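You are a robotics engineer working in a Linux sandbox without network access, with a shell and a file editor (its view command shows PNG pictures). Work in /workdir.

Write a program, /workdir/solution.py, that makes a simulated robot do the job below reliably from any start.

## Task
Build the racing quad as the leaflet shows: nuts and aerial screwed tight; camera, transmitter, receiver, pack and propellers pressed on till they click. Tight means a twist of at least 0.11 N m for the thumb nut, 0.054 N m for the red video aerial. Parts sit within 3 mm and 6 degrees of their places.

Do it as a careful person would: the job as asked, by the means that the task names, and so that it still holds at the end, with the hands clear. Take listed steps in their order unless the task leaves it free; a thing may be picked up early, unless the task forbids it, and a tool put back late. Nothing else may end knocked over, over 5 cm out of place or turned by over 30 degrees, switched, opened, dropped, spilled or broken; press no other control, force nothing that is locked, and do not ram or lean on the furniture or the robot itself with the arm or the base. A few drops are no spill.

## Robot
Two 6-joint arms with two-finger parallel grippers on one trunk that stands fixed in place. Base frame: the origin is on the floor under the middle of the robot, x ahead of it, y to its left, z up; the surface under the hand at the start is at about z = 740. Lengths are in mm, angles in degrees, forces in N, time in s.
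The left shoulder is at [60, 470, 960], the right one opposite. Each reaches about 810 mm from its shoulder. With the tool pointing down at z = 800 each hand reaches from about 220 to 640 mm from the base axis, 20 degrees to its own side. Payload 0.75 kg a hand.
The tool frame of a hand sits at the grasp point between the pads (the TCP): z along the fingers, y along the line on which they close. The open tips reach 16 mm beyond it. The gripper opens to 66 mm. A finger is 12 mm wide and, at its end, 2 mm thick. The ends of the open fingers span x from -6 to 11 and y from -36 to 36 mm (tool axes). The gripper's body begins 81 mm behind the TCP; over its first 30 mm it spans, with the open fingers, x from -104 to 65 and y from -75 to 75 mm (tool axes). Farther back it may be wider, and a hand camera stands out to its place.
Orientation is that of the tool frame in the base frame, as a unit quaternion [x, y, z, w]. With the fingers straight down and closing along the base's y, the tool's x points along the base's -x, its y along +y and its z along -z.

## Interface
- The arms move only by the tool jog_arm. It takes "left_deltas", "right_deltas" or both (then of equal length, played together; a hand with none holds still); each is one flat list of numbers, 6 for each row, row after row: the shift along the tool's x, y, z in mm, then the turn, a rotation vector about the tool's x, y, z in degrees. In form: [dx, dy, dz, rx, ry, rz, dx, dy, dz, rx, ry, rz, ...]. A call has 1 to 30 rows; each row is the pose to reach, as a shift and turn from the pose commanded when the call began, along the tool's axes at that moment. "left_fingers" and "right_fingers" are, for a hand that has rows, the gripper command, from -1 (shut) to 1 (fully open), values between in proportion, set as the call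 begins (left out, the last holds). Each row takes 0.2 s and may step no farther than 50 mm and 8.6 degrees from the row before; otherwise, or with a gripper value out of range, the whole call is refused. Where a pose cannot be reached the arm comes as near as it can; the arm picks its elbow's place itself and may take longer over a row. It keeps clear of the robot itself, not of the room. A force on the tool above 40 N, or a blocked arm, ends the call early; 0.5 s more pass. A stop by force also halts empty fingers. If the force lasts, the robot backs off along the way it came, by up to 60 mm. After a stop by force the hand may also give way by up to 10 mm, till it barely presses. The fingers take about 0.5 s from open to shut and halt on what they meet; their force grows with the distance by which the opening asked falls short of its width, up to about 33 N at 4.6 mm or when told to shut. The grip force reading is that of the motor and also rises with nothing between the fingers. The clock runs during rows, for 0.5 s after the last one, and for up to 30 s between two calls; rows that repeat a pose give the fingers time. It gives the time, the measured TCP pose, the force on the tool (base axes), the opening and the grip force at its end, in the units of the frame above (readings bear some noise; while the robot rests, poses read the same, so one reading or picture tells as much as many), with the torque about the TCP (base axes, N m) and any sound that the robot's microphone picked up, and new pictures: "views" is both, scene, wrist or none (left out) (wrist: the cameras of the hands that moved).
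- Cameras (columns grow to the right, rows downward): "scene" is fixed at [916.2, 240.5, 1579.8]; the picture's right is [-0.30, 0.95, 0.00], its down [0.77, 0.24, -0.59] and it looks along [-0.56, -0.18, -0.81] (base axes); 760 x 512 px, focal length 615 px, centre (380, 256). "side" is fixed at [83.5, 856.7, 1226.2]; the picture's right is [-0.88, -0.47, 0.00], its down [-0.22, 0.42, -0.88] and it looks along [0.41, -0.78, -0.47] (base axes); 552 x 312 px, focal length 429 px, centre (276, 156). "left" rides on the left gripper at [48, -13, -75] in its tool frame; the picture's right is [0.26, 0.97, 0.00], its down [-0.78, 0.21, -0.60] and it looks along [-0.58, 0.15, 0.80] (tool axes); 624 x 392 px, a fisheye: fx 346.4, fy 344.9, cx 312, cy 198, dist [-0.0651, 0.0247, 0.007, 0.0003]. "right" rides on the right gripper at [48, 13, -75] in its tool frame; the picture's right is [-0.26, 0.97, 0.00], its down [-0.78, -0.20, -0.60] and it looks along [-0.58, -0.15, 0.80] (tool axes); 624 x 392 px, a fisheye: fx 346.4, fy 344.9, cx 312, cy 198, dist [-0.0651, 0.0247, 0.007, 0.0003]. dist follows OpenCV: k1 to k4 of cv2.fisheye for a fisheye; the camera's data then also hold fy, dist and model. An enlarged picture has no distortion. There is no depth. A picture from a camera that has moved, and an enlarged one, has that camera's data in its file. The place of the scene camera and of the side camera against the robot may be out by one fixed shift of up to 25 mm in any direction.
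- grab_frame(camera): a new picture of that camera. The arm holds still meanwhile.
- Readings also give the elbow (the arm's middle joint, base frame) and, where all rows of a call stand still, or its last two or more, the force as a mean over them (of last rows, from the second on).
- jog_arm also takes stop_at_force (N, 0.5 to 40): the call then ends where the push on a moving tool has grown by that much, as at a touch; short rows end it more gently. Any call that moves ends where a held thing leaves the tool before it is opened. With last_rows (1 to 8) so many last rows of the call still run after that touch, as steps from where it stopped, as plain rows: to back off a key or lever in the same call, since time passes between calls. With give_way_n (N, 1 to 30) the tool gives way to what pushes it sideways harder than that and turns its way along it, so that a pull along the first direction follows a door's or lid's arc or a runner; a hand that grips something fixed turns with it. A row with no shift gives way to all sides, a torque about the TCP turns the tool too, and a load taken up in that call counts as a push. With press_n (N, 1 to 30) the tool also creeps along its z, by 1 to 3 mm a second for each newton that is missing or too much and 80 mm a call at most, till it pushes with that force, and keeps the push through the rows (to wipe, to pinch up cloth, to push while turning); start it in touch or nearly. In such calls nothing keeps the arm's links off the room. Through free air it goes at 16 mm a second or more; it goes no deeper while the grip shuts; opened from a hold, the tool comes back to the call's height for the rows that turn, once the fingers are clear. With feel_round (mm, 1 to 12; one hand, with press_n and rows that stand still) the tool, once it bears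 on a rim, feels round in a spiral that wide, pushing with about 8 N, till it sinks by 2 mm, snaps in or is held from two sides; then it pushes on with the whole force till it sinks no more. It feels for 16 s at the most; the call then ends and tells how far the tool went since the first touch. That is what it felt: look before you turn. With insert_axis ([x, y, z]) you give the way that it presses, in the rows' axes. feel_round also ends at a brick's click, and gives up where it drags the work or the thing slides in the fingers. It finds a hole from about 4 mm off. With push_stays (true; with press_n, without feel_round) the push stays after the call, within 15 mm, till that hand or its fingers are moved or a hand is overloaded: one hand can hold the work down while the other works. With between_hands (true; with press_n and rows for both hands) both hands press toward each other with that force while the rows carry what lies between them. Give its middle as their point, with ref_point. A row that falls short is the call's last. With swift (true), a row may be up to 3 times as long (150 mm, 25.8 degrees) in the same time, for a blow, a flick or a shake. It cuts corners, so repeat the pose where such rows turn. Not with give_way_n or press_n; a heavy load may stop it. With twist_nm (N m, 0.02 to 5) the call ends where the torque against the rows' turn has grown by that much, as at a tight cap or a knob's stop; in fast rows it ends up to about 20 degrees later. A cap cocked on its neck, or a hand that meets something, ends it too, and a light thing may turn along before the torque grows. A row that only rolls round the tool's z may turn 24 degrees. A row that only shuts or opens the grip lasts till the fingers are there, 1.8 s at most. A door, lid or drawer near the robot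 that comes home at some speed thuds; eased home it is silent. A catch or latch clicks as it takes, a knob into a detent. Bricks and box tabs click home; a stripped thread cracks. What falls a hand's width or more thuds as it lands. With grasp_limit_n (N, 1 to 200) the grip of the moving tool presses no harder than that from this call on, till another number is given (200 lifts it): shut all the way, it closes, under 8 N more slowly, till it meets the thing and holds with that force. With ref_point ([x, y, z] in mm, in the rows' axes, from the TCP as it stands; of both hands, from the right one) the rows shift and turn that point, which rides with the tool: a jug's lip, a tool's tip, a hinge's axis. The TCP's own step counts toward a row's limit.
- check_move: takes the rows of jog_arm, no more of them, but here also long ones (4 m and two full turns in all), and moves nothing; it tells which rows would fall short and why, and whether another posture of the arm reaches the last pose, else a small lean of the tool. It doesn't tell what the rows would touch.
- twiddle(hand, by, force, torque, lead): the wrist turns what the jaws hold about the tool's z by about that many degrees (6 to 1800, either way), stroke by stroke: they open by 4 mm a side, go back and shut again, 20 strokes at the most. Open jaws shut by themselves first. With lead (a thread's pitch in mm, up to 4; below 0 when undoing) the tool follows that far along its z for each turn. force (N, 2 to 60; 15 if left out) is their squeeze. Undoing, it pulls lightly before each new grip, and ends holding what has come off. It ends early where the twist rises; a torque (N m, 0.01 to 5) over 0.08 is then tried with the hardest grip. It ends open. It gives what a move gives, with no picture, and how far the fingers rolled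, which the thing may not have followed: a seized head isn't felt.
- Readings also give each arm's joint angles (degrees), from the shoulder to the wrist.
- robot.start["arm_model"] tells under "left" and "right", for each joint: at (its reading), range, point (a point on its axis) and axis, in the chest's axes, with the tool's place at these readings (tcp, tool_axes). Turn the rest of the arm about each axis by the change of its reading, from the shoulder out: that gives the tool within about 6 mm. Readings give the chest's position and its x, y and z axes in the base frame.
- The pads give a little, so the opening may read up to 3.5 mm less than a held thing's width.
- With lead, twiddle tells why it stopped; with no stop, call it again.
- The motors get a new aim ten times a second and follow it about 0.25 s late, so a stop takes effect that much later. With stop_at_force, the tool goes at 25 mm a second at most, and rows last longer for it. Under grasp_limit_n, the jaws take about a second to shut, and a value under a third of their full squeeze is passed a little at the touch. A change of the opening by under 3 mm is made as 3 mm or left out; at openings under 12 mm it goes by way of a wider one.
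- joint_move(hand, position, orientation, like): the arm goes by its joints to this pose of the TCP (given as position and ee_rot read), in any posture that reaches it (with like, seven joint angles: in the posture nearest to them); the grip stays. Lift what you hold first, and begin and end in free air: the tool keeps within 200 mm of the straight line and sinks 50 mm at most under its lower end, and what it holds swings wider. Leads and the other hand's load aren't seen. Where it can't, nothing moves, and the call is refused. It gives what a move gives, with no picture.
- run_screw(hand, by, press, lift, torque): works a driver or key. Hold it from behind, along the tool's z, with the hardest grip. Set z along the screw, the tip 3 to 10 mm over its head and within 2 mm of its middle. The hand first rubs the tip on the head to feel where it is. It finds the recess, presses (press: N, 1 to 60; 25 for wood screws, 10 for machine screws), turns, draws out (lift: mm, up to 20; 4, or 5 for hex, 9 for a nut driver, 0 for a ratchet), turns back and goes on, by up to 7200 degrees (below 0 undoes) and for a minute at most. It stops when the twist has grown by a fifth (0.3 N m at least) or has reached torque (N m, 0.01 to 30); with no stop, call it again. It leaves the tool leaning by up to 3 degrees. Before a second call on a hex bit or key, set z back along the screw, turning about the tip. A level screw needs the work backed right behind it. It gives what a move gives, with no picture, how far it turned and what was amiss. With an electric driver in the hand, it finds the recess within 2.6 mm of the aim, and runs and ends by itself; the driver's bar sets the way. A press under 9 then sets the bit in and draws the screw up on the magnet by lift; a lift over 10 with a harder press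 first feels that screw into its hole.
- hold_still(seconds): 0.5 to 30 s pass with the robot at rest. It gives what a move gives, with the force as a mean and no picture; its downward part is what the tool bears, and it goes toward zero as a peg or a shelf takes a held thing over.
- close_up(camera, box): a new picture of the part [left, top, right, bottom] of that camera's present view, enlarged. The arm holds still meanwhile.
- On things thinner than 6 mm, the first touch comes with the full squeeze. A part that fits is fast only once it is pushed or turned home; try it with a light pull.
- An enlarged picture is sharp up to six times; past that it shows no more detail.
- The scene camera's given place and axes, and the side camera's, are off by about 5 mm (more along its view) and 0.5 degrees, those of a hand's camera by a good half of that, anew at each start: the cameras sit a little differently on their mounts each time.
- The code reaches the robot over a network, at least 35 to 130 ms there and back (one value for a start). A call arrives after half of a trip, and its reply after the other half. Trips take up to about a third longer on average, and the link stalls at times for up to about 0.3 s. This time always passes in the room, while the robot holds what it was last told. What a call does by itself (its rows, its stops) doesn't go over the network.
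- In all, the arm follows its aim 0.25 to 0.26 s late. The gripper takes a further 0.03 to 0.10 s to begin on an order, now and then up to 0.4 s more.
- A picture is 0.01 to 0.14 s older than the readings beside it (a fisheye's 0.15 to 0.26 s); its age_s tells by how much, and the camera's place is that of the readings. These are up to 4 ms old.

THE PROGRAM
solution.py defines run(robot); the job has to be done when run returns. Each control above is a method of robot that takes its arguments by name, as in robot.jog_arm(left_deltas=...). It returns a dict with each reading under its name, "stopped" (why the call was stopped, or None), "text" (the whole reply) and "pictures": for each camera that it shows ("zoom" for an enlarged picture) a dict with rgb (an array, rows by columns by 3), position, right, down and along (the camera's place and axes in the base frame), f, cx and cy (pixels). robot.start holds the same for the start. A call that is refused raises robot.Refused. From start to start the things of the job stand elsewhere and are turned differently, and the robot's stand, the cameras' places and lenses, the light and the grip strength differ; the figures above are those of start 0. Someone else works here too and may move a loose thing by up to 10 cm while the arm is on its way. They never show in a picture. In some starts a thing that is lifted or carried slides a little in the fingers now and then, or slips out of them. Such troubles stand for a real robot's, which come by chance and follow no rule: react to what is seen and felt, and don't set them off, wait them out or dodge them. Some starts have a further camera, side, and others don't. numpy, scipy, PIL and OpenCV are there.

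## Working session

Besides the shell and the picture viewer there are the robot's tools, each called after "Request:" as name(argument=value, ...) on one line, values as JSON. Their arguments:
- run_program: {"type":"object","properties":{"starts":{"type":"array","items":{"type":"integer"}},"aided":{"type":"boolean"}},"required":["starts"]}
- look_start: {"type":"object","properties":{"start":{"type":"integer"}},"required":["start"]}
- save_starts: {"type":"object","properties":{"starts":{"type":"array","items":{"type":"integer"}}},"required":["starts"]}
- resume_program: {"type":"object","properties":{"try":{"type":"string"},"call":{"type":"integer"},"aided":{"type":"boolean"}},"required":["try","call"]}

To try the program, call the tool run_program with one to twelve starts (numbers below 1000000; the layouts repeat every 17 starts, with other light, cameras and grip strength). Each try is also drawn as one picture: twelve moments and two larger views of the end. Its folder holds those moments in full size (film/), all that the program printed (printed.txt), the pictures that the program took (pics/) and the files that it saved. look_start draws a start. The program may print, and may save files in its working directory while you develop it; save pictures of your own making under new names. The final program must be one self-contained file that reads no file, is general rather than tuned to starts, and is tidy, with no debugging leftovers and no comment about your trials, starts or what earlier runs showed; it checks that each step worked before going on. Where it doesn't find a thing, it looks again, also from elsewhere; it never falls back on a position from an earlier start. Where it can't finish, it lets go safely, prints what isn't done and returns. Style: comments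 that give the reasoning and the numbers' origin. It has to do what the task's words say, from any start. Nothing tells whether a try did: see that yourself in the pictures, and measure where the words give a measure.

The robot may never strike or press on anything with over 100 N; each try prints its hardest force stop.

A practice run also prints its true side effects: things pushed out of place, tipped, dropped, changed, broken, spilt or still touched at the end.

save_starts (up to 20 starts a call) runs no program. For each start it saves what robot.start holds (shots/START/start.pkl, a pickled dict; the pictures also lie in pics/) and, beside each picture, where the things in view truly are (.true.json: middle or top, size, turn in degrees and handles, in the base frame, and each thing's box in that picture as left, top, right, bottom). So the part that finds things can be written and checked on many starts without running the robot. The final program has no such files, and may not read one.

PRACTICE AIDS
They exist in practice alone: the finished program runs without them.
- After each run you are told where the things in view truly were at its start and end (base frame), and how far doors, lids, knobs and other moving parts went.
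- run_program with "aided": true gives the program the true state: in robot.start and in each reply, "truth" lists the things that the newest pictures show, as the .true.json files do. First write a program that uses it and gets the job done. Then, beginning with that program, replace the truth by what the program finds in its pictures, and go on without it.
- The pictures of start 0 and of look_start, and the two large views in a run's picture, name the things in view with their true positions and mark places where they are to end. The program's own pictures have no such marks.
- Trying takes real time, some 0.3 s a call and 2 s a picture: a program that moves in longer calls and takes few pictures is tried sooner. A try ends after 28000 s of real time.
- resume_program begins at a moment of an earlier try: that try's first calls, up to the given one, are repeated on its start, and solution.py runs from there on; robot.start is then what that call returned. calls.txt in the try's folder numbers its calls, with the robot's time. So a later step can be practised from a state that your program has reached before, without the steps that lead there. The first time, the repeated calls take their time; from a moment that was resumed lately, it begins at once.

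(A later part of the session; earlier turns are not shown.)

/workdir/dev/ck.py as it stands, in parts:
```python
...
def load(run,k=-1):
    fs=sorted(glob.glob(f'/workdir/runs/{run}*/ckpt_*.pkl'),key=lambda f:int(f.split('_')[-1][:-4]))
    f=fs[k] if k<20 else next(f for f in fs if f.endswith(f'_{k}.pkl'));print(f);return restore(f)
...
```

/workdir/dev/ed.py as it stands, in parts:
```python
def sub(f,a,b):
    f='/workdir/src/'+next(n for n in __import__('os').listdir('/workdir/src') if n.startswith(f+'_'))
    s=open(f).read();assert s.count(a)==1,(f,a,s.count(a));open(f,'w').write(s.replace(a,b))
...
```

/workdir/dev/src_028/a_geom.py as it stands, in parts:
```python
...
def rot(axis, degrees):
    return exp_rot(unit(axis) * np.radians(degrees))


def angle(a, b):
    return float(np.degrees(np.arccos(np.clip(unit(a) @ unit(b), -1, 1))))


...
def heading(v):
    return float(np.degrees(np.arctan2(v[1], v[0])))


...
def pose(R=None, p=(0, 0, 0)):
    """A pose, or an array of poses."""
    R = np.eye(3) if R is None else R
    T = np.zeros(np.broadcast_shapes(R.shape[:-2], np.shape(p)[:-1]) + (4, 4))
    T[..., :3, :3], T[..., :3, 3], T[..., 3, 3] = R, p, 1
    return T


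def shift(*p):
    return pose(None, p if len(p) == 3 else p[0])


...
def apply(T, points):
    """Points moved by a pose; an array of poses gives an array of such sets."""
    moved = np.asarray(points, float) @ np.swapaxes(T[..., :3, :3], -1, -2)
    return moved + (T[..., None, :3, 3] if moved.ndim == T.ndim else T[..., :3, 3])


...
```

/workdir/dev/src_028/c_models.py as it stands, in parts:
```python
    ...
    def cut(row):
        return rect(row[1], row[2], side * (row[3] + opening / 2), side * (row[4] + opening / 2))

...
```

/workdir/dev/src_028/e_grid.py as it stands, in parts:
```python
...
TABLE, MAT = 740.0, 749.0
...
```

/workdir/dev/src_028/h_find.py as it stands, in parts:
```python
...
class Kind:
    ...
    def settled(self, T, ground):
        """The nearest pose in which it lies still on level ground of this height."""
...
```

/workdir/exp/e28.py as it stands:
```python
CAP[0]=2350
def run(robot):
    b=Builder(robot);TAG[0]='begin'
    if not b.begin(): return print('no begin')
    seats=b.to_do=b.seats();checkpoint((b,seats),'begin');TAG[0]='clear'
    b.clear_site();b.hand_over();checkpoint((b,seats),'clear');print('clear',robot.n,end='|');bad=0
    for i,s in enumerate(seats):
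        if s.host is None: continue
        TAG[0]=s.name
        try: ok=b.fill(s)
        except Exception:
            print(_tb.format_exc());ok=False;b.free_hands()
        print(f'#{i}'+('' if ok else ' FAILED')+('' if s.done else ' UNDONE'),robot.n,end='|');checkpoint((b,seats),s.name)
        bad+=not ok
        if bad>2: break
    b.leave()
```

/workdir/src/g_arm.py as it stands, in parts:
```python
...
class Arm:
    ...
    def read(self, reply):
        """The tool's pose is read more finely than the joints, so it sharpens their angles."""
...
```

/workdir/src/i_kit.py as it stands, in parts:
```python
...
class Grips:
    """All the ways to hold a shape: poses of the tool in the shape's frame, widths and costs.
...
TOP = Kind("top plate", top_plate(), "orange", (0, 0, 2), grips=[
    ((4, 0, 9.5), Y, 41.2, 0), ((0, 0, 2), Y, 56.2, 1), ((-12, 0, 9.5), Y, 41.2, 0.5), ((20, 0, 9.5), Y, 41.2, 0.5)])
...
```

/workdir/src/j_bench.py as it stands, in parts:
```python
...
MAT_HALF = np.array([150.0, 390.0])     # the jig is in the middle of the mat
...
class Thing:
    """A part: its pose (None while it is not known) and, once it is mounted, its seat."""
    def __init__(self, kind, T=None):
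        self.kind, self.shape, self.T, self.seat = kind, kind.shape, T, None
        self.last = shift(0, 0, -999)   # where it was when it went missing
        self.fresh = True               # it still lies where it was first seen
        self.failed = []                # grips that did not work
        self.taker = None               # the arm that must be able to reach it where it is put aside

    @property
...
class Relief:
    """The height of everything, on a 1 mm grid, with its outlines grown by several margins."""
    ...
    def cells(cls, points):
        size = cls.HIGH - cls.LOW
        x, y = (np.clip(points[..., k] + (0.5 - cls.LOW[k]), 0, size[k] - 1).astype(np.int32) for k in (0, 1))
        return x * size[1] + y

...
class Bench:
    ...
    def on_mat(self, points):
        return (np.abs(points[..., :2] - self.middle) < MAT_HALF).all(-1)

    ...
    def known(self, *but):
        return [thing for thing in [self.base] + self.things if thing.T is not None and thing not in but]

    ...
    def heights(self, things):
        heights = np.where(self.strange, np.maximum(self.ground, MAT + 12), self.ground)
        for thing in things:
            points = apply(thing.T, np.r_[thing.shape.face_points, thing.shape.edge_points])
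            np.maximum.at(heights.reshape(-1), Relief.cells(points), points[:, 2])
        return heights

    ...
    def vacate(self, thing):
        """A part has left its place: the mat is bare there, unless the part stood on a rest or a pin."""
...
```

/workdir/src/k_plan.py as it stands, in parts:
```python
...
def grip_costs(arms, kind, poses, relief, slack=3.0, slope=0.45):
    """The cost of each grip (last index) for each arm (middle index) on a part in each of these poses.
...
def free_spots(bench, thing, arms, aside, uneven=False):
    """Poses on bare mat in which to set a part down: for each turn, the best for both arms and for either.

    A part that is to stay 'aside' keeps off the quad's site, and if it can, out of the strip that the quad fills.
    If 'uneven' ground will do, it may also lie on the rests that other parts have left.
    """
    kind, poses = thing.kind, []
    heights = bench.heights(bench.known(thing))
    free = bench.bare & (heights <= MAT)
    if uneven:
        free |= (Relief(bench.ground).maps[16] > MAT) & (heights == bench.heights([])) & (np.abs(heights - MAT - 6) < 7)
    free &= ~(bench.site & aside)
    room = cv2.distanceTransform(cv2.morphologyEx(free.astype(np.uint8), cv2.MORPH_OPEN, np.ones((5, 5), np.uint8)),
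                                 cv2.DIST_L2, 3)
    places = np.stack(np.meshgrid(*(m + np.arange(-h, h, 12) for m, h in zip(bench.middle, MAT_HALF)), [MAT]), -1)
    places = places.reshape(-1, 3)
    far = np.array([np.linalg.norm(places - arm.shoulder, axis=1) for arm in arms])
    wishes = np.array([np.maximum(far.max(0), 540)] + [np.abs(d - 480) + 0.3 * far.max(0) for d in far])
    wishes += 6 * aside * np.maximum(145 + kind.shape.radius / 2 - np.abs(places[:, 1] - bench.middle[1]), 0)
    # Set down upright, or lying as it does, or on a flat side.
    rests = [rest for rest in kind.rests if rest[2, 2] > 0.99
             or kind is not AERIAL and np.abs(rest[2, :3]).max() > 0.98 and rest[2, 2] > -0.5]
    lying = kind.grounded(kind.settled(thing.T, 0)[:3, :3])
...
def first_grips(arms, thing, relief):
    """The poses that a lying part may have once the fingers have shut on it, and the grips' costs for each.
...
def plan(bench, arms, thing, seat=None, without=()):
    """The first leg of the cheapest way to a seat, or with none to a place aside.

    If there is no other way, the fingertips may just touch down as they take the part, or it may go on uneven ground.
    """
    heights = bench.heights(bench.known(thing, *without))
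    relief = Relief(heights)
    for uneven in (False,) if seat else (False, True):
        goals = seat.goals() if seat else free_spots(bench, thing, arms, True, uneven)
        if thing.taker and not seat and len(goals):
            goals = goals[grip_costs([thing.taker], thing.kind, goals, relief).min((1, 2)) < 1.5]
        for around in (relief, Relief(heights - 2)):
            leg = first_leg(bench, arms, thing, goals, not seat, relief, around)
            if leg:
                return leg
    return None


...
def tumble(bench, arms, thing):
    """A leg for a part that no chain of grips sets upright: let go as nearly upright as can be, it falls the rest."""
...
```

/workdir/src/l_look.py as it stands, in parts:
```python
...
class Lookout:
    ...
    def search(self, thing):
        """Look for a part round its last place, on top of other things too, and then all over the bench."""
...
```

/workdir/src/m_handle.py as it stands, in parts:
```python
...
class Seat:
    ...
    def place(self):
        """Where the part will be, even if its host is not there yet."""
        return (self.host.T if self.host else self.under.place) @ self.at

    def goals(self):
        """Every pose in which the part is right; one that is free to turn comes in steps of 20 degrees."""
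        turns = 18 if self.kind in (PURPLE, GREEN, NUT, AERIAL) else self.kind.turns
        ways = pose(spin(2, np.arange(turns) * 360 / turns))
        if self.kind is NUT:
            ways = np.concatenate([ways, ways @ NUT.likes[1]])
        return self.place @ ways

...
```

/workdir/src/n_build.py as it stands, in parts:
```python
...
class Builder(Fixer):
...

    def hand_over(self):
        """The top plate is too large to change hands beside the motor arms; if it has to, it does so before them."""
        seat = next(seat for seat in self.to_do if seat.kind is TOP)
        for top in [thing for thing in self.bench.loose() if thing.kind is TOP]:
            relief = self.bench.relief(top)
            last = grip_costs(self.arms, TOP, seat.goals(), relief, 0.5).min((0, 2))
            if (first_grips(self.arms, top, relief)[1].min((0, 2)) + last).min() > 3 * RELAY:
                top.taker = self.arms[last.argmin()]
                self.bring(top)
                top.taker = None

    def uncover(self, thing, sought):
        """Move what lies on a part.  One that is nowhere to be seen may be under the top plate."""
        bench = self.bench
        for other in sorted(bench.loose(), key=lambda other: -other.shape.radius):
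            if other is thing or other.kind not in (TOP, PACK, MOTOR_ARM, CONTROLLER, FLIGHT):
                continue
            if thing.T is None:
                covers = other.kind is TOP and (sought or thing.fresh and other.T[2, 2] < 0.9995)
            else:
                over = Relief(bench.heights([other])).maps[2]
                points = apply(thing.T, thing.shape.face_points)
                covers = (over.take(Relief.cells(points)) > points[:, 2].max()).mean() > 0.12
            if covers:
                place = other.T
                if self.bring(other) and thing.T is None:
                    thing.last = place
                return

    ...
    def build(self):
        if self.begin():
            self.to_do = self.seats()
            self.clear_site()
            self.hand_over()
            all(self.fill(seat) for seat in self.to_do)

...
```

```bash
cd /workdir && cat src/m_handle.py
```

```text
# ============================================================================
# Taking parts up, setting them down and putting them on their seats.
# ============================================================================
class Seat:
    """Where a part goes on its host, and how it is fixed there: 'lay', 'click' or 'screw'.

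    The host is the part on another seat.  The part first meets its pins or guides 'entry' mm above its
    place, and merely laid on them it 'rests' so high.  'keys' are the points of its foot that have to meet them,
    and farther off than its 'play' it has missed them.
    """

    def __init__(self, kind, under, at, way, entry, rests=0.0, keys=((0, 0, 0),), play=3.0):
        self.name, self.kind, self.under, self.at = kind.name, kind, under, at
        self.way, self.entry, self.rests, self.keys = way, entry, rests, np.array(keys, float)
        self.play, self.part, self.done = play, None, False
        self.left = None                # on a thread, the degrees still to turn

    @property
    def host(self):
        return self.under.part

    @property
    def place(self):
        """Where the part will be, even if its host is not there yet."""
        return (self.host.T if self.host else self.under.place) @ self.at

    def goals(self):
        """Every pose in which the part is right; one that is free to turn comes in steps of 20 degrees."""
        turns = 18 if self.kind in (PURPLE, GREEN, NUT, AERIAL) else self.kind.turns
        ways = pose(spin(2, np.arange(turns) * 360 / turns))
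        if self.kind is NUT:
            ways = np.concatenate([ways, ways @ NUT.likes[1]])
        return self.place @ ways

    def nearest(self, T):
        return min(self.goals(), key=lambda goal: turn_of(inv(goal) @ T))

    def misses(self, T, goal):
        """How far each key is from its place, in the host's axes; a round part's turn does not count."""
        return (apply(T, self.keys) - apply(goal, self.keys)) @ self.host.T[:3, :3]

    def holds(self, T):
        """Whether a part in this pose is on its pins or in its guides, with a margin to the task's 3 mm and 6 degrees."""
        goal = self.nearest(T)
        misses = self.misses(T, goal)
        misses[:, 2] -= np.clip(misses[:, 2], 0, self.rests)
        # Nothing but its thread can keep a nut or the aerial upright so near its place.
        misses[:, :2] /= 2 if self.way == "screw" else 1
        return np.abs(misses).max() < 1.8 and angle(T[:3, 2], goal[:3, 2]) < (4 if self.way == "lay" else 8)


class Hands(Lookout):
    """The skills of the hands."""

    def weigh(self, arm, picture, doubt=1.0):
        """Measure how the held part sits in the hand.  False if the picture does not show it there."""
        thing, tool = arm.held, picture.camera @ inv(arm.mount)
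        others = nearby(thing.shape, tool @ arm.in_hand, self.bench.others(thing))

        def fitted(in_hand, scale):
            T = tool @ in_hand
            # The pads fix it across the fingers; along them it may slide, and it may turn between them.
            covariance = np.linalg.inv(belief(np.array([1, 2, 1]) * scale, np.array([0.8, 0.3, 0.8]) * scale, tool[:3, :3]))
            prior = np.linalg.inv(widened(covariance, apply(T, thing.shape.centre) - apply(tool, PAD)))
            return fit(thing.shape, T, [picture], prior, min(2.5 * scale, 6), others, 900)

        found = fitted(arm.in_hand, doubt)
        if found.quality < max(0.5, arm.weighed - 0.2):
            # It may have swung round between the pads, or slid along them; but that has to explain much more.
            swings = [about(PAD, rot(Y, turn)) for turn in range(-48, 49, 8)]
            slides = [shift(x, 0, z) for x in (-6, 0, 6) for z in (-5, 0, 5)]
            start, least, length = arm.in_hand, found.quality + 0.12, 0.6 * found.length
            for moves in (swings, slides, swings[4:9]):
                best = max((fitted(move @ start, 2.5) for move in moves), key=lambda one: one.quality * (one.length > length))
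                start = inv(tool) @ best.T
                if best.quality > least and best.length > length:
                    found, least = best, best.quality
                if found.quality > 0.65:
                    break
        arm.weighed = found.quality
        if found.quality > 0.3:
            arm.in_hand = inv(tool) @ found.T
        note(what='weigh', q=found.quality, n=picture.n, T=found.T, kind=thing.kind.name, in_hand=arm.in_hand)
        return found.quality > 0.3

    def snap_held(self, arm, seat=None, doubt=1.0, free=True):
        """A picture of the held part, and of its seat if it is near."""
        T, shape = arm.tool @ arm.in_hand, arm.held.shape
        middle = apply(T, shape.centre if seat is None else (shape.centre + seat.keys[0]) / 2)
        picture = self.snap(arm, middle, max(shape.radius + 15, 60), seat and seat.host, free)
        return arm.holding and self.weigh(arm, picture, doubt)

    def release(self, arm):
        """Open, no wider than there is room, and go straight up; a finger that is under the part is drawn out."""
        thing, tool = arm.held, arm.tool
        thing.T = tool @ arm.in_hand
        arm.let_go(self.bench.relief(thing).opening(tool, max(arm.held_width, arm.width), 1.5))
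        arm.held = None
        arm.rise(40, Z if abs(tool[2, 1]) < 0.3 else -tool[:3, 2])

    def pick(self, thing, plan):
        """Take a part up.  False if it has moved, or the fingers did not get it."""
        arm, grips = plan.arm, thing.kind.grips
        width, grip = grips.widths[plan.grip], grips.tools[plan.grip]
        tool = plan.start @ grip
        # More room is needed round a part that lies askew, and by fingers that slope but come straight down.
        depth = apply(thing.T, thing.shape.vertices)[:, 2].max() - apply(tool, PAD)[2] + 4
        more = 0.6 * turn_of(inv(thing.T) @ plan.start) + 2 * depth * abs(tool[2, 1])
        opening = self.bench.relief(thing).opening(tool, width + more, 3)
        if not self.travel(arm, arm.above(tool, PAD), opening):
            return False
        seen = self.snap(arm, thing.centre, max(thing.shape.radius + 15, 60), thing).host
        note(what='hover', q=seen.quality, off=gap(seen.T, thing.T))
        if seen.quality < 0.3:
            return False
        if not arm.settle(tool, PAD, 1.0, 3):
            thing.failed.append(grip)
            arm.rise(40)
            return False
        high = apply(arm.tool, PAD)[2] - apply(tool, PAD)[2]
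        if high > 1.2:
            arm.creep(-high * Z)
        arm.held, arm.held_width, arm.weighed = thing, width, 0.0
        arm.in_hand = inv(arm.tool) @ plan.start
        arm.in_hand[1, 3] = inv(grip)[1, 3]
        arm.fingers(0)
        note(what='grip', width=arm.width, expected=width, high=apply(arm.tool, PAD)[2] - apply(tool, PAD)[2])
        caught = False
        if 0.2 < arm.width - width < 8:
            # Too wide: a finger may have caught one of the mat's pins, and would drag the mat along.  A light pull tells,
            # by 10 N or so instead of 2.  A part that merely lies askew comes into line once it is off the ground.
            fingers, wide = apply(arm.tool, PAD + np.outer((-1, 1), Y) * (arm.width / 2 - 1)), arm.width
            arm.rise(7)
            caught = arm.force[2] < -6.5 and arm.width > wide - 1 or bool(arm.reply["stopped"])
            note(what='pull', force=arm.force, width=arm.width, caught=caught)
            if caught:
                self.bench.note_pins(fingers)
            if caught or not arm.holding:
                arm.rise(-7)
        if caught or not arm.holding:
            thing.failed.append(grip)
            arm.let_go(opening)
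            arm.held = None
            arm.rise(40)
            return False
        self.bench.vacate(thing)
        arm.rise(35)
        self.snap_held(arm, doubt=2)
        return True

    def set_down(self, arm, tool):
        """Stand the held part on the mat, with the tool turned and placed about like this."""
        thing = arm.held
        floor = self.bench.floor(thing.kind, tool @ arm.in_hand)
        for last in (False, True):
            T = shift(0, 0, floor + 0.2 - apply(tool @ arm.in_hand, thing.shape.vertices)[:, 2].min()) @ tool
            T = shift(0, 0, max(0.3 - self.bench.relief(thing).finger_room(T[None], np.array([arm.width]))[0][0], 0)) @ T
            if last:
                arm.settle(T, PAD, 1.2, 1)
            elif not self.travel(arm, arm.above(T, PAD)) or not self.snap_held(arm):
                return False
        self.release(arm)
        thing.T = thing.kind.settled(thing.T, floor)
        return True

    def aim(self, arm, seat, hover, careful):
        """Bring the held part just over its pins; if careful, checking by pictures till it is right to half a mm."""
        for k in range(4):
            if not arm.settle(hover @ inv(arm.in_hand), apply(arm.in_hand, seat.keys[0]), *((0.5, 6) if careful else (0.8, 2))):
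                return False
            if not careful:
                break
            if not self.snap_held(arm, seat, 0.6):
                return False
            misses = seat.misses(arm.tool @ arm.in_hand, hover)
            note(what='aim', misses=misses, tries=k)
            if np.linalg.norm(misses[:, :2], axis=1).max() < 0.6 + 0.15 * k:
                break
        return True

    def height(self, arm, seat, goal):
        """How far the held part's highest key is above its place."""
        return seat.misses(arm.tool @ arm.in_hand, goal)[:, 2].max()

    def fitting(self, arm, seat, goal):
        """This goal if the hand can bring the part there as it now sits between the fingers, else the handiest other."""
        relief, goals = self.bench.relief(arm.held), np.r_[goal[None], seat.goals()]
        tools, widths = goals @ inv(arm.in_hand), np.full(len(goals), arm.held_width)
        if leeway(arm.joints(tools[0])) > 1 and relief.finger_room(tools[:1], widths[:1] + 1)[0][0] > -1:
            return goal
        costs = awkwardness(arm, tools) + relief.crowding(tools, widths, 0.5)
        return goals[costs.argmin()] if np.isfinite(costs).any() else None

    def engage(self, arm, seat, goal):
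        """Get the held part onto its pins.  After a miss it tries again, a little to one side."""
        up, key = seat.host.T[:3, 2], apply(arm.in_hand, seat.keys[0])
        low = max(seat.entry - 6, seat.rests)
        enough, hover = 0.55 * seat.entry + 0.45 * low, shift((seat.entry + 3) * up) @ goal
        if not (self.travel(arm, arm.above(hover @ inv(arm.in_hand), key)) and self.snap_held(arm, seat)):
            return False
        for attempt in range(12):
            offset = rot(Z, 137 * attempt) @ X * 0.33 * np.sqrt(max(attempt - 1, 0))
            if not self.aim(arm, seat, shift(offset) @ hover, attempt % 4 == 0):
                return False
            clicks = arm.clicks
            for _ in range(2):
                arm.creep(-up * (self.height(arm, seat, goal) - low + 1.5 * (low == seat.rests)))
                # On top of the pins it would push with 8 N or so; with less, the joints may merely have stuck.
                if self.height(arm, seat, goal) < enough - 0.5 or arm.force[2] > 5:
                    break
            if not self.snap_held(arm, seat, 1.5, False):
                return False
            misses = seat.misses(arm.tool @ arm.in_hand, goal)
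            note(what='engage', misses=misses, force=arm.force)
            if misses[:, 2].max() < enough and norm(misses[0, :2]) < seat.play or arm.clicks != clicks:
                return True
            arm.rise(12)
        return False

    def press(self, arm, point, most=32, kept=0):
        """Push straight down at a point of the tool, harder and harder, till something clicks; then ease off.

        Push fits need up to 30 N.  The joints' friction takes a few more, and so does a part that sinks.
        """
        rest, last, clicks = arm.aim.copy(), 0.0, arm.clicks
        for force in (8, 15, 21, 27, 32, 37, 42):
            arm.send([rest + arm.flex(-f * Z, point) for f in (*np.linspace(last, force, 5)[1:], force, force)])
            last = force
            note(what='press', force=force, read=arm.force, heard=arm.reply.get('heard'), at=apply(arm.tool, point))
            if arm.clicks > clicks or arm.reply["stopped"] or arm.force[2] > most:
                break
        if not arm.reply["stopped"]:
            arm.send([rest + arm.flex(-f * Z, point) for f in np.linspace(last, kept, 4)[1:]])

    def mount(self, arm, seat, goal):
        """Put the held part on its seat and let go.  False if it is still in the hand, or was lost."""
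        clicks = arm.clicks
        for _ in range(2):
            goal = self.fitting(arm, seat, goal)
            if goal is None or not self.engage(arm, seat, goal):
                return False
            if seat.way == "click" and arm.clicks <= clicks:
                self.press(arm, PAD)
            if seat.way != "click" or arm.clicks > clicks or not arm.holding:
                break
            # It may have caught on a guide; then it is lifted off and put on anew.
            if self.snap_held(arm, seat, 1.5, False) and self.height(arm, seat, goal) < 2.5:
                break
        for push in (0.5, 2, 4) if seat.way == "lay" else ():
            arm.creep(-seat.host.T[:3, 2] * (self.height(arm, seat, goal) + push), 2.5)
            self.snap_held(arm, seat, 1.5, False)
            note(what='down', misses=seat.misses(arm.tool @ arm.in_hand, goal), force=arm.force)
            if self.height(arm, seat, goal) < 1.2:
                break
        self.release(arm)
        return True

    def sight(self, seat):
        """Measure a seat's host afresh: the base plate has play in its jig, and each part on its pins."""
        host = seat.host
        pictures = self.look(apply(host.T, seat.at[:3, 3]), 75, 2, 170)
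        others = nearby(host.shape, host.T, self.bench.others(host))
        found = fit(host.shape, host.T, pictures, belief((0.7, 0.7, 2), 1), 3, others, 900)
        if found.quality < 0.5:
            wider = fit(host.shape, host.T, pictures, belief((2, 2, 5), 4), 9, others, 900)
            found = wider if wider.quality > found.quality + 0.08 else found
        note(what='sight', q=found.quality, off=gap(found.T, host.T))
        if found.quality > 0.4:
            self.bench.correct(host, found.T)
        return found.quality > 0.4

    def check(self, thing, seat):
        """Look at a part that was put on its seat.  True if it sits there."""
        host, radius = seat.host, max(thing.shape.radius + 20, 70)
        goal = seat.nearest(thing.T)
        pictures = self.look(thing.centre, radius, 2, max(165, 2.2 * radius), host=host)
        others = nearby(thing.shape, goal, self.bench.others(thing))
        starts = (goal, thing.T) + (shift(0, 0, seat.rests) @ goal,) * (seat.way == "screw")
        found = max((fit(thing.shape, T, pictures, belief(3, 2), 3, others, 900) for T in starts),
                    key=lambda one: one.quality)
        note(what='check', q=found.quality, misses=seat.misses(found.T, goal), turn=turn_of(inv(goal) @ found.T), tilt=angle(found.T[:3, 2], goal[:3, 2]))
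        on_host = inv(host.T) @ found.T
        seen = [picture.host.T for picture in pictures if picture.host.edges > 0.45]
        if seen:
            self.bench.correct(host, between(seen[0], seen[-1], 0.5))
        thing.T = host.T @ on_host
        return found.quality > 0.35 and seat.holds(thing.T)
```

```bash
cd /workdir && cat dev/ck.py; ls -d tries/028* 2>/dev/null | head -20; ls; cat > /tmp/v43.py <<'E'
exec(open('/workdir/dev/ck.py').read())
Thing.taker=None
b,seats=load('028_start43',1);bench=b.bench
top=next(t for t in bench.things if t.kind is TOP)
print(bench.middle,top.T[:3,3],heading(top.T[:3,0]))
for t in bench.things: print(t.kind.name,None if t.T is None else (t.T[:3,3].round(),t.T[2,:3].round(1),round(heading(t.T[:3,0]))))
h=bench.heights(bench.known(top))
img=np.zeros(h.shape+(3,),np.uint8)
img[bench.on_mat(np.dstack(np.meshgrid(*map(np.arange,Relief.LOW,Relief.HIGH),indexing='ij')))]=(60,60,60)
img[bench.bare]=(0,120,0);img[bench.site]//=2;img[bench.site,2]+=100;img[h>MAT+.5]=(255,255,255);img[bench.strange]=(0,0,255)
for p in apply(top.T,top.shape.edge_points): img.reshape(-1,3)[Relief.cells(p)]=(0,160,255)
cv2.imwrite('/tmp/v.png',img[::-1,::-1][150:600,200:1200])
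E
python3 /tmp/v43.py
```

```text
exec(open('/workdir/dev/show.py').read().split("if __name__")[0])
exec(open('/workdir/dev/logwrap.py').read())
class _Dummy: n=0
_R[0]=_Dummy()
def load(run,k=-1):
    fs=sorted(glob.glob(f'/workdir/runs/{run}*/ckpt_*.pkl'),key=lambda f:int(f.split('_')[-1][:-4]))
    f=fs[k] if k<20 else next(f for f in fs if f.endswith(f'_{k}.pkl'));print(f);return restore(f)
def mapim(bench):
    h=bench.heights(bench.known());im=np.dstack([np.clip((h-735)*5,0,255)]*3).astype(np.uint8);im[...,1]+=(bench.bare*50).astype(np.uint8)*(im[...,1]<200)
    m=(bench.middle-Relief.LOW).astype(int);return np.ascontiguousarray(im[m[0]-220:m[0]+200,max(m[1]-480,0):m[1]+480])
class Refused(Exception): pass
build.py
dev
exp
mont.py
pics
runs
shots
solution.py
src
start0
truth.py
/workdir/runs/028_start43/ckpt_106.pkl
[540.11 -60.03] [630.53 246.01 757.24] 89.9777751341301
top plate (array([631., 246., 757.]), array([-0., -0.,  1.]), 90)
pack (array([381., -42., 746.]), array([ 0. , -0.4,  0.9]), 90)
aerial (array([ 620., -330.,  749.]), array([ 0., -0.,  1.]), -1)
flight controller (array([561., 132., 749.]), array([ 0., -0.,  1.]), -1)
speed controller (array([449., 113., 749.]), array([ 0., -0.,  1.]), 20)
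camera (array([ 380., -106.,  753.]), array([-0.5, -0.9,  0. ]), 146)
transmitter (array([562., 330., 760.]), array([ 1.,  0., -0.]), 43)
receiver (array([653.,  89., 749.]), array([0., 0., 1.]), 65)
purple propeller (array([ 506., -371.,  756.]), array([-0., -0.,  1.]), 180)
green propeller (array([ 421., -370.,  757.]), array([-0.,  0.,  1.]), -180)
purple propeller (array([ 548., -371.,  757.]), array([-0., -0.,  1.]), 180)
green propeller (array([ 464., -370.,  756.]), array([0., 0., 1.]), -180)
motor arm (array([506., 288., 757.]), array([0., 0., 1.]), -90)
thumb nut (array([ 377., -416.,  740.]), array([-0.,  0.,  1.]), -1)
motor arm (array([549., 288., 757.]), array([0., 0., 1.]), -90)
thumb nut (array([ 627., -362.,  749.]), array([ 0., -0.,  1.]), 2)
motor arm (array([464., 288., 758.]), array([-0.,  0.,  1.]), -90)
thumb nut (array([ 451., -283.,  749.]), array([0., 0., 1.]), 0)
motor arm (array([395., 123., 756.]), array([-0. , -1. , -0.1]), 107)
thumb nut (array([ 531., -209.,  749.]), array([-0., -0.,  1.]), -3)
```

View /tmp/v.png

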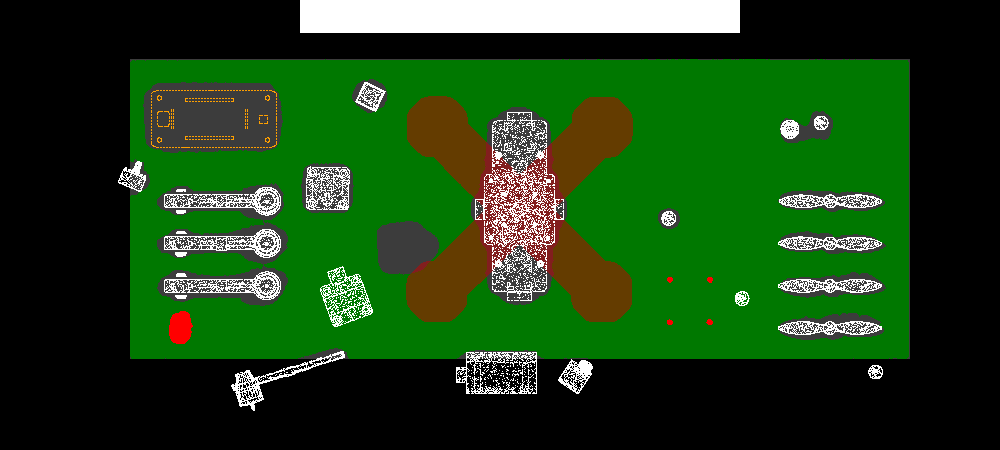

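```bash
cd /workdir && cat > /tmp/w43.py <<'E'
exec(open('/workdir/dev/ck.py').read())
Thing.taker=None
run,k=sys.argv[1],int(sys.argv[2])
b,seats=load(run,k);bench=b.bench
top=next(t for t in bench.things if t.kind is TOP);seat=seats[8]
relief=bench.relief(top)
print('last',grip_costs(b.arms,TOP,seat.goals(),relief,.5).min((0,2)),'first',first_grips(b.arms,top,relief)[1].min((0,2)))
flat=Relief(np.full_like(bench.ground,MAT-20))
xs=np.arange(bench.middle[0]-160,bench.middle[0]+60,30);ys=np.arange(-150,200,30)
print('    ',ys[::-1])
for x in xs[::-1]:
    row=[]
    for y in ys[::-1]:
        T=np.array([shift(x,y,MAT)@pose(rot(Z,t)) for t in range(0,180,20)])
        c=grip_costs(b.arms,TOP,T,flat).min(2).max(1);row.append(f'{min(c.min(),9.9):.1f}/{c.argmin()*20:<3d}')
    print(round(x),*row)
E
python3 /tmp/w43.py 028_start43 1
```

```text
/workdir/runs/028_start43/ckpt_106.pkl
last [ inf 0.39] first [0.52  inf]
     [ 180  150  120   90   60   30    0  -30  -60  -90 -120 -150]
590 9.9/0   9.9/0   9.9/0   9.9/0   9.9/0   9.9/0   9.9/0   9.9/0   9.9/0   9.9/0   9.9/0   9.9/0  
560 9.9/0   9.9/0   9.9/0   9.9/0   9.9/0   9.9/0   9.9/0   9.9/0   9.9/0   9.9/0   9.9/0   9.9/0  
530 9.9/0   9.9/0   9.9/0   3.7/40  3.1/20  1.8/80  2.0/0   2.0/100 1.7/160 9.9/0   3.7/140 9.9/0  
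500 9.9/0   9.9/0   3.9/60  2.1/40  1.3/60  1.1/20  0.9/80  0.8/100 1.2/160 1.4/120 2.6/120 9.9/0  
470 9.9/0   9.9/0   2.3/40  1.5/60  0.8/60  0.5/60  0.3/80  0.3/100 0.6/140 0.9/140 1.7/140 3.4/140
440 9.9/0   5.6/60  1.9/40  1.1/40  0.6/40  0.3/80  0.2/80  0.3/100 0.3/140 0.6/140 1.3/140 2.6/140
410 9.9/0   2.2/80  1.4/40  0.7/40  0.4/40  0.3/80  0.1/80  0.1/100 0.3/100 0.5/140 0.8/140 1.5/100
380 3.4/80  1.7/80  1.0/80  0.6/80  0.3/80  0.1/80  0.1/0   0.1/80  0.1/140 0.3/140 0.6/100 1.2/100
```

```bash
cd /workdir && grep -n "def top_plate" -A16 src/c_models.py; cat > /tmp/x43.py <<'E'
exec(open('/workdir/dev/ck.py').read())
Thing.taker=None
for run,k in (('028_start43',554),('028_start49',452),('028_start40',1),('028_start48',1)):
  b,seats=load(run,k);bench=b.bench
  top=next(t for t in bench.things if t.kind is TOP);seat=seats[8]
  relief=bench.relief(top);print(seat.place[:3,3].round(),round(heading(seat.place[:3,0])),top.T[:3,3].round(),round(heading(top.T[:3,0])))
  for x in (-12,-19,-30,-40,-50):
    TOP.grips=Grips(TOP.shape,[((x,0,9.5),Y,41.2,0)] if x>-20 else [((x,0,2),Y,56.2,0)])
    print(x,grip_costs(b.arms,TOP,seat.goals(),relief,.5).min((0,2)),first_grips(b.arms,top,relief)[1].min((0,2)))
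E
python3 /tmp/x43.py
```

```text
82:def top_plate():
83-    return Shape([
84-        Solid("white", rect(-63.2, 62.2, -28.1, 28.1, 5), 0, 3, side="pale"),
85-        Solid("orange", rect(-54, -46, -4, 4), 3, 8, bevel=0.6), Mark("any", rect(44.2, 56, -7.9, 7.9, 3), 3)
86-    ] + [Solid("orange", rect(x, x + 2.5, -9.2, 9.2), 3, 9, bevel=0.6) for x in (-34.2, 39.7)]
87-        + [Solid("orange", rect(-20, 28, s * 17.6, s * 20.6), 3, 11.9, bevel=0.6) for s in (-1, 1)]
88-        + [Mark("any", disc(2.25, sx * POST_X, sy * POST_Y), z, at) for sx, sy in SIGNS
89-           for z, at in ((3, EYE), (0, UNDER))], 1.5)
90-
91-
92-def thumb_nut():
93-    """Its flat ends mirror the lamps, so they may have any colour, and its flutes the pale mat."""
94-    return Shape([rod("any", 6.9, 0, 11.05, side="brass"), Mark("any", disc(2.25), 11.05),
95-                  Mark("any", disc(2.25), 0, UNDER)], 0.6)
96-
97-
98-def race_pack():
/workdir/runs/028_start43/ckpt_554.pkl
[540. -60. 787.] 0 [631. 246. 757.] 90
-12 [ inf 0.26] [0.73  inf]
-19 [ inf 0.26] [0.88  inf]
-30 [ inf 0.18] [1.1 inf]
-40 [inf 0.1] [1.24  inf]
-50 [ inf 0.09] [1.46  inf]
/workdir/runs/028_start49/ckpt_452.pkl
[540. -60. 787.] 0 [631. 246. 757.] 90
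-12 [ inf 0.26] [0.67  inf]
-19 [ inf 0.26] [0.79  inf]
-30 [inf 0.2] [1.05  inf]
-40 [inf 0.1] [1.18  inf]
-50 [ inf 0.09] [1.36  inf]
/workdir/runs/028_start40/ckpt_135.pkl
[ 420. -100.  787.] 0 [510. 206. 757.] 90
-12 [ inf 0.07] [0.07  inf]
-19 [ inf 0.07] [0.07  inf]
-30 [ inf 0.07] [0.07  inf]
-40 [ inf 0.07] [0.07  inf]
-50 [ inf 0.07] [0.07  inf]
/workdir/runs/028_start48/ckpt_132.pkl
[ 420. -100.  787.] 0 [511. 206. 757.] 90
-12 [ inf 0.07] [0.07  inf]
-19 [ inf 0.07] [0.07  inf]
-30 [ inf 0.07] [0.07  inf]
-40 [ inf 0.07] [0.07  inf]
-50 [ inf 0.07] [0.07  inf]
```

```bash
cd /workdir && cat dev/ed.py; cat dev/t_smoke.py; python3 - <<'E'
exec(open('/workdir/dev/ed.py').read())
sub('src/k_plan.py','''    free = bench.bare & (heights <= MAT)
''','''    # The top plate is large, but lies flat even if it juts out over the mat's edge.
    free = bench.bare & (heights <= MAT) | (heights <= TABLE) & (kind is TOP)
''')
sub('src/k_plan.py','m + np.arange(-h, h, 12) for m, h in zip(bench.middle, MAT_HALF)), [MAT]), -1)','m + np.arange(24 - h, h - 20, 12) for m, h in zip(bench.middle, MAT_HALF)), [MAT]), -1)')
E
cat > /tmp/d43.py <<'E'
exec(open('/workdir/dev/ck.py').read())
Thing.taker=None
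import re
for s in ('43','49','40','48'):
  run='028_start'+s
  k=int(re.search(r'#7[A-Z ]* (\d+)',open(f'/workdir/runs/{run}/printed.txt').read()).group(1))
  b,seats=load(run,k);seat=seats[8];thing=next(t for t in b.bench.things if t.kind is TOP);bench=b.bench
  for _ in range(4):
    t=time.time();l=plan(bench,b.arms,thing,seat);print(l and (l.cost.round(1),l.arm.side,l.goal[:3,3].round(),round(heading(l.goal[:3,0])),l.direct),round(time.time()-t))
    if not l or l.direct: break
    bench.vacate(thing);thing.T=TOP.settled(l.goal,MAT)
E
python3 /tmp/d43.py
```

```text
def sub(f,a,b):
    f='/workdir/src/'+next(n for n in __import__('os').listdir('/workdir/src') if n.startswith(f+'_'))
    s=open(f).read();assert s.count(a)==1,(f,a,s.count(a));open(f,'w').write(s.replace(a,b))
def cut(f,a,b,new):
    "replace from the start of a up to (not including) b"
    f='/workdir/src/'+next(n for n in __import__('os').listdir('/workdir/src') if n.startswith(f+'_'))
    s=open(f).read();assert s.count(a)==1,(f,a,s.count(a));i=s.index(a);j=s.index(b,i+1) if b else len(s);open(f,'w').write(s[:i]+new+s[j:])
"""run an experiment's run() on the stubbed ideal robot"""
import sys
exp,lays=sys.argv[1],sys.argv[2:];sys.argv=sys.argv[:1]
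src_=open('/workdir/dev/t_dry.py').read().replace('b.build();b.leave()','go(b,r,lay)')
exec(src_)
import traceback as _tb
CAP=[0];TAG=[''];checkpoint=lambda *a:None
exec(open(exp).read())
def go(b,r,lay):
    g=globals();B0=g['Builder'];g['Builder']=lambda r:b;g['layout']=lambda r:lay;Arm.zoom=lambda *a,**k:None
    run(r);g['Builder']=B0
for lay in map(int,lays): dry(lay)
/workdir/runs/028_start43/ckpt_554.pkl
None 1
/workdir/runs/028_start49/ckpt_452.pkl
(np.float64(7.6), 'left', array([438., 114., 749.]), 80, False) 1
(np.float64(3.8), 'right', array([540., -60., 787.]), 0, True) 1
/workdir/runs/028_start40/ckpt_543.pkl
(np.float64(3.6), 'left', array([354.,  50., 749.]), -160, False) 1
(np.float64(0.4), 'right', array([ 420., -100.,  787.]), 0, True) 0
/workdir/runs/028_start48/ckpt_543.pkl
(np.float64(3.5), 'left', array([414.,  26., 749.]), -100, False) 1
(np.float64(0.4), 'right', array([ 420., -101.,  787.]), 0, True) 0Traceback (most recent call last):
  File "<stdin>", line 2, in <module>
  File "<string>", line 2, in sub
StopIteration
```

```bash
cd /workdir && python3 - <<'E'
exec(open('/workdir/dev/ed.py').read())
sub('k','''    free = bench.bare & (heights <= MAT)
''','''    # The top plate is large, but lies flat even if it juts out over the mat's edge.
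    free = bench.bare & (heights <= MAT) | (heights <= TABLE) & (kind is TOP)
''')
sub('k','m + np.arange(-h, h, 12) for m, h in zip(bench.middle, MAT_HALF)), [MAT]), -1)','m + np.arange(24 - h, h - 20, 12) for m, h in zip(bench.middle, MAT_HALF)), [MAT]), -1)')
E
python3 /tmp/d43.py; cat dev/t_dry.py
```

```text
/workdir/runs/028_start43/ckpt_554.pkl
(np.float64(5.2), 'left', array([414.,  78., 749.]), 40, False) 1
(np.float64(1.5), 'right', array([540., -60., 787.]), 0, True) 0
/workdir/runs/028_start49/ckpt_452.pkl
(np.float64(5.4), 'left', array([414.,  90., 749.]), 40, False) 1
(np.float64(1.6), 'right', array([540., -60., 787.]), 0, True) 0
/workdir/runs/028_start40/ckpt_543.pkl
(np.float64(3.3), 'left', array([294.,  26., 749.]), -140, False) 1
(np.float64(0.2), 'right', array([ 420., -100.,  787.]), 0, True) 0
/workdir/runs/028_start48/ckpt_543.pkl
(np.float64(3.3), 'left', array([294.,  26., 749.]), -140, False) 1
(np.float64(0.2), 'right', array([ 420., -101.,  787.]), 0, True) 0
"""whole build on an ideal robot with stubbed vision"""
exec(open('/workdir/dev/t_fix.py').read().split("if __name__=='__main__':\n  for lay")[0])
import types,traceback
Arm.SAG=Arm.LOADED=Arm.FRICTION=np.zeros(6)
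def dry(lay):
    b,r=builder(lay);NOTES.clear();st=dict(snap=0)
    class H: quality=.9;edges=.9
    def snap(arm,target=None,radius=70,host=None,free=True):
        r.n+=1;h=H();h.T=host.T if host else EYE;return types.SimpleNamespace(host=h,camera=arm.tool@arm.mount)
    b.snap=snap;b.weigh=lambda *a:True
    b.inspect=lambda th,arm=None:(b.look(th.centre,60,2,165),True)[1]
    b.sight=lambda s:True;b.check=lambda th,s:(b.look(th.centre,60,2,165),s.holds(th.T))[1]
    press=b.press
    def pr(arm,p): press(arm,p);arm.snaps+=1;arm.send([arm.aim])
    b.press=pr;jog=r.jog_arm
    def j(**k):
        for a in b.arms:
            if a.side+'_deltas' in k:
                r.w=a.held_width-1 if k.get(a.side+'_fingers',0)==-1 or (a.side+'_fingers' not in k and a.width<a.held_width) else 0
        o=jog(**k)
        s=next((s for s in b.to_do if s.left is not None and not s.done),None)
        for a in b.arms: o[a.side+'_torque']=-chain(a.q)[0][:3,2]*(.3 if s and s.left<-30 else 0)
        return o
    r.jog_arm=j;b.begin=lambda:True;t=time.time()
    miss=[t_ for t_ in b.bench.things if t_.T is None]
    def search(th): th.T=th.kind.settled(th.last if th.last[2,3]>0 else free_spots(b.bench,Thing(th.kind,EYE),b.arms,True)[0],MAT);return True
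    b.search=search
    b.build();b.leave()
    legs=[n for n in NOTES if n['what']=='leg']
    print(lay,'undone',[s.name for s in b.to_do if not s.done],'calls',r.n,'t',round(r.t),'legs',len(legs),'aside',[n['kind'][:5] for n in legs if not n['seat']],'cpu',round(time.time()-t),'hard',[(n['kind'][:5],int(n['cost'])) for n in legs if n['cost']>11],[n.get('trace',n.get('kind')) for n in NOTES if n['what'] in('error','noplan')][:3],flush=True)
for lay in map(int,sys.argv[1:]): dry(lay)
```

```bash
cd /workdir && python3 - <<'E'
exec(open('/workdir/dev/ed.py').read())
cut('n','    def hand_over(self):','    def uncover','')
sub('n','''            self.hand_over()
''','')
cut('k','        if thing.taker and not seat','        for around in','')
sub('j','''        self.taker = None               # the arm that must be able to reach it where it is put aside
''','')
E
sed -i 's/b.hand_over();//' exp/e28.py; grep -n "class Kind" -A62 src/h_find.py src/b_shape.py src/c_models.py | cut -d- -f3- | head -90; grep -n "def propeller" -A16 src/c_models.py
cat > /tmp/p.py <<'E'
exec(open('/workdir/dev/ck.py').read())
b,seats=load('028_start40',1405);bench=b.bench
seat=seats[19];th=seat.part;kind=th.kind
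for rest in kind.rests:
    th.T=shift(bench.middle[0]-20,bench.middle[1]-175,MAT)@pose(rot(Z,35))@rest;th.fresh=False;th.seat=None;th.failed=[]
    l=plan(bench,b.arms,th,seat);tb=tumble(bench,b.arms,th)
    print(rest[2],l and l.cost,tb and (tb.cost,tb.goal[2],angle(tb.goal[2,:3],Z),kind.grips.widths[tb.grip],(tb.start@kind.grips.tools[tb.grip])[2],(tb.goal@kind.grips.tools[tb.grip])[2]))
E
python3 /tmp/p.py
```

```text
src/h_find.py:10:class Kind:
    """A kind of part.  'turns' is how often it looks alike in a turn about its z; 0 if round.

    A fit has to reach the quality 'least' to count as found; more for a shape that is easily mimicked.
    """

    def __init__(self, name, shape, telltale, balance, turns=1, either_end=False, grips=(), least=0.43):
        self.name, self.shape, self.turns, self.least = name, shape, turns, least
        self.grips = Grips(shape, grips) if grips else None
        self.telltale, self.balance = HUES.index(telltale), np.array(balance, float)
        self.likes = [pose(rot(Z, k * 360 / max(turns, 1))) for k in range(max(turns, 1))]
        self.likes += [about(self.balance, rot(X, 180))] * either_end
        self.rests, self.aliases = self._rests(), self._aliases()
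        self.templates = [self.template(rest) for rest in self.rests]

    def _rests(self):
        """The poses in which it lies still: upright, or on a low face of its hull that its weight falls within."""
        planes = ConvexHull(self.shape.vertices - self.balance).equations
        feet = -planes[:, :3] * planes[:, 3:]
        planes = planes[(feet @ planes[:, :3].T + planes[:, 3]).max(1) < 0.02]
        planes = planes[(planes[:, 3] > 1.6 * planes[:, 3].max() - 2) | (planes[:, 2] < -0.99)]
        downs = []
        for plane in planes[np.argsort(0.1 * planes[:, 2] - planes[:, 3])]:
            if all(self.tilt_between(plane[:3], down) > 25 for down in downs):
                downs.append(plane[:3])
        return [self.grounded(align(down, -Z)) for down in sorted(downs, key=lambda down: down[2])]

    def _aliases(self):
        """The turns that lay the largest solid roughly on itself; only details tell them apart."""
        corners = max((solid.vertices for solid in self.shape.solids), key=lambda v: np.ptp(v, axis=0).prod())
        size, middle, aliases = np.ptp(corners, axis=0), (corners.min(0) + corners.max(0)) / 2, [EYE]
        for R in Rotation.create_group("O").as_matrix():
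            if np.abs(np.abs(R) @ size - size).max() < 5.5 and all(self.apart(about(middle, R), T) > 3 for T in aliases):
                aliases.append(about(middle, R))
        return aliases[1:]

    def tilt_between(self, a, b):
        """The angle between two directions of the part, as far as it can be told."""
        return min(angle(c, b) if self.turns else abs(angle(c, Z) - angle(b, Z))
                   for c in (like[:3, :3] @ a for like in self.likes))

    def grounded(self, R):
        """The pose, so turned, that has its balance over the origin and its lowest point at z = 0."""
        x, y, _ = R @ self.balance
        return pose(R, (-x, -y, -(self.shape.vertices @ R[2]).min()))

    def settled(self, T, ground):
        """The nearest pose in which it lies still on level ground of this height."""
        up = T[2, :3]
        ups = [like[:3, :3] @ rest[2, :3] for like in self.likes for rest in self.rests]
        if not self.turns:
            ups = [rot(Z, heading(up) - heading(u)) @ u for u in ups]
        T = about(apply(T, self.balance), align(T[:3, :3] @ min(ups, key=lambda u: angle(u, up)), Z)) @ T
        return shift(0, 0, ground - apply(T, self.shape.vertices)[:, 2].min()) @ T

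    def apart(self, A, B):
        """The mm between two poses, with their difference in turn counted at the part's rim."""
        turn = min(turn_of(R) if self.turns else angle(R[2], Z)
                   for R in (A[:3, :3].T @ (B @ like)[:3, :3] for like in self.likes))
        return norm(apply(A, self.balance) - apply(B, self.balance)) + np.radians(turn) * self.shape.radius

    def template(self, rest):
        """What shows from above: points, their colours (-1 on edges), the edges' ways, weights."""
116:def propeller(colour, pitch):
117-    """The blades lie along y; each is near enough a flat leaf, pitched about its length."""
118-    leaf = np.array([(3.2, 6), (6.6, 21), (6.8, 31), (4.6, 43.5), (1.2, 51.3)])
119-    leaf = np.r_[leaf, leaf[::-1] * (-1, 1)]
120-    blades = [Solid(colour, leaf, -0.2, 0.2, at=pose(rot(Z, a) @ rot(Y, pitch), (0, 0, 4.5))) for a in (0, 180)]
121-    return Shape([rod(colour, 6.4, 0, 8.9), Mark("black", disc(1.7), 8.9)] + blades, 1)
122-
123-
124-# The hand, measured by the other hand's camera.  Cuts through the finger on the
125-# tool's +y side, its tip in the plane y = 0: z, then the ranges of x and of y.
126-FINGER_CUTS = [(16, -2.3, 7.3, -0.3, 1.05), (-22, -17.9, 14.6, 4, 18), (-32, -22.5, 18, 5, 22),
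127-               (-44, -28, 27, 6.5, 25), (-70, -26, 24, 7, 25)]
128-# The rail, the small camera, the motor, the housing behind it and the wrist: ranges of x, y and z.
129-BODY_BOXES = [(-24, 32, -77, 77, -98, -68), (30, 68, -27, 27, -90, -64), (-42, 28, -28, 28, -132, -90),
130-              (-108, -40, -28, 28, -138, -88), (-38, 38, -38, 38, -225, -130)]
131-
132-
/workdir/runs/028_start40/ckpt_1405.pkl
[0. 0. 1. 0.] 3.4833920581567486 None
[-1.  -0.   0.   6.4] None (np.float64(8.457148544440301), array([ -0.77,   0.  ,   0.64, 753.9 ]), 50.00000000004615, np.float64(8.9), array([  0.09,   0.  ,  -1.  , 769.15]), array([  0.07,   0.64,  -0.76, 767.28]))
```

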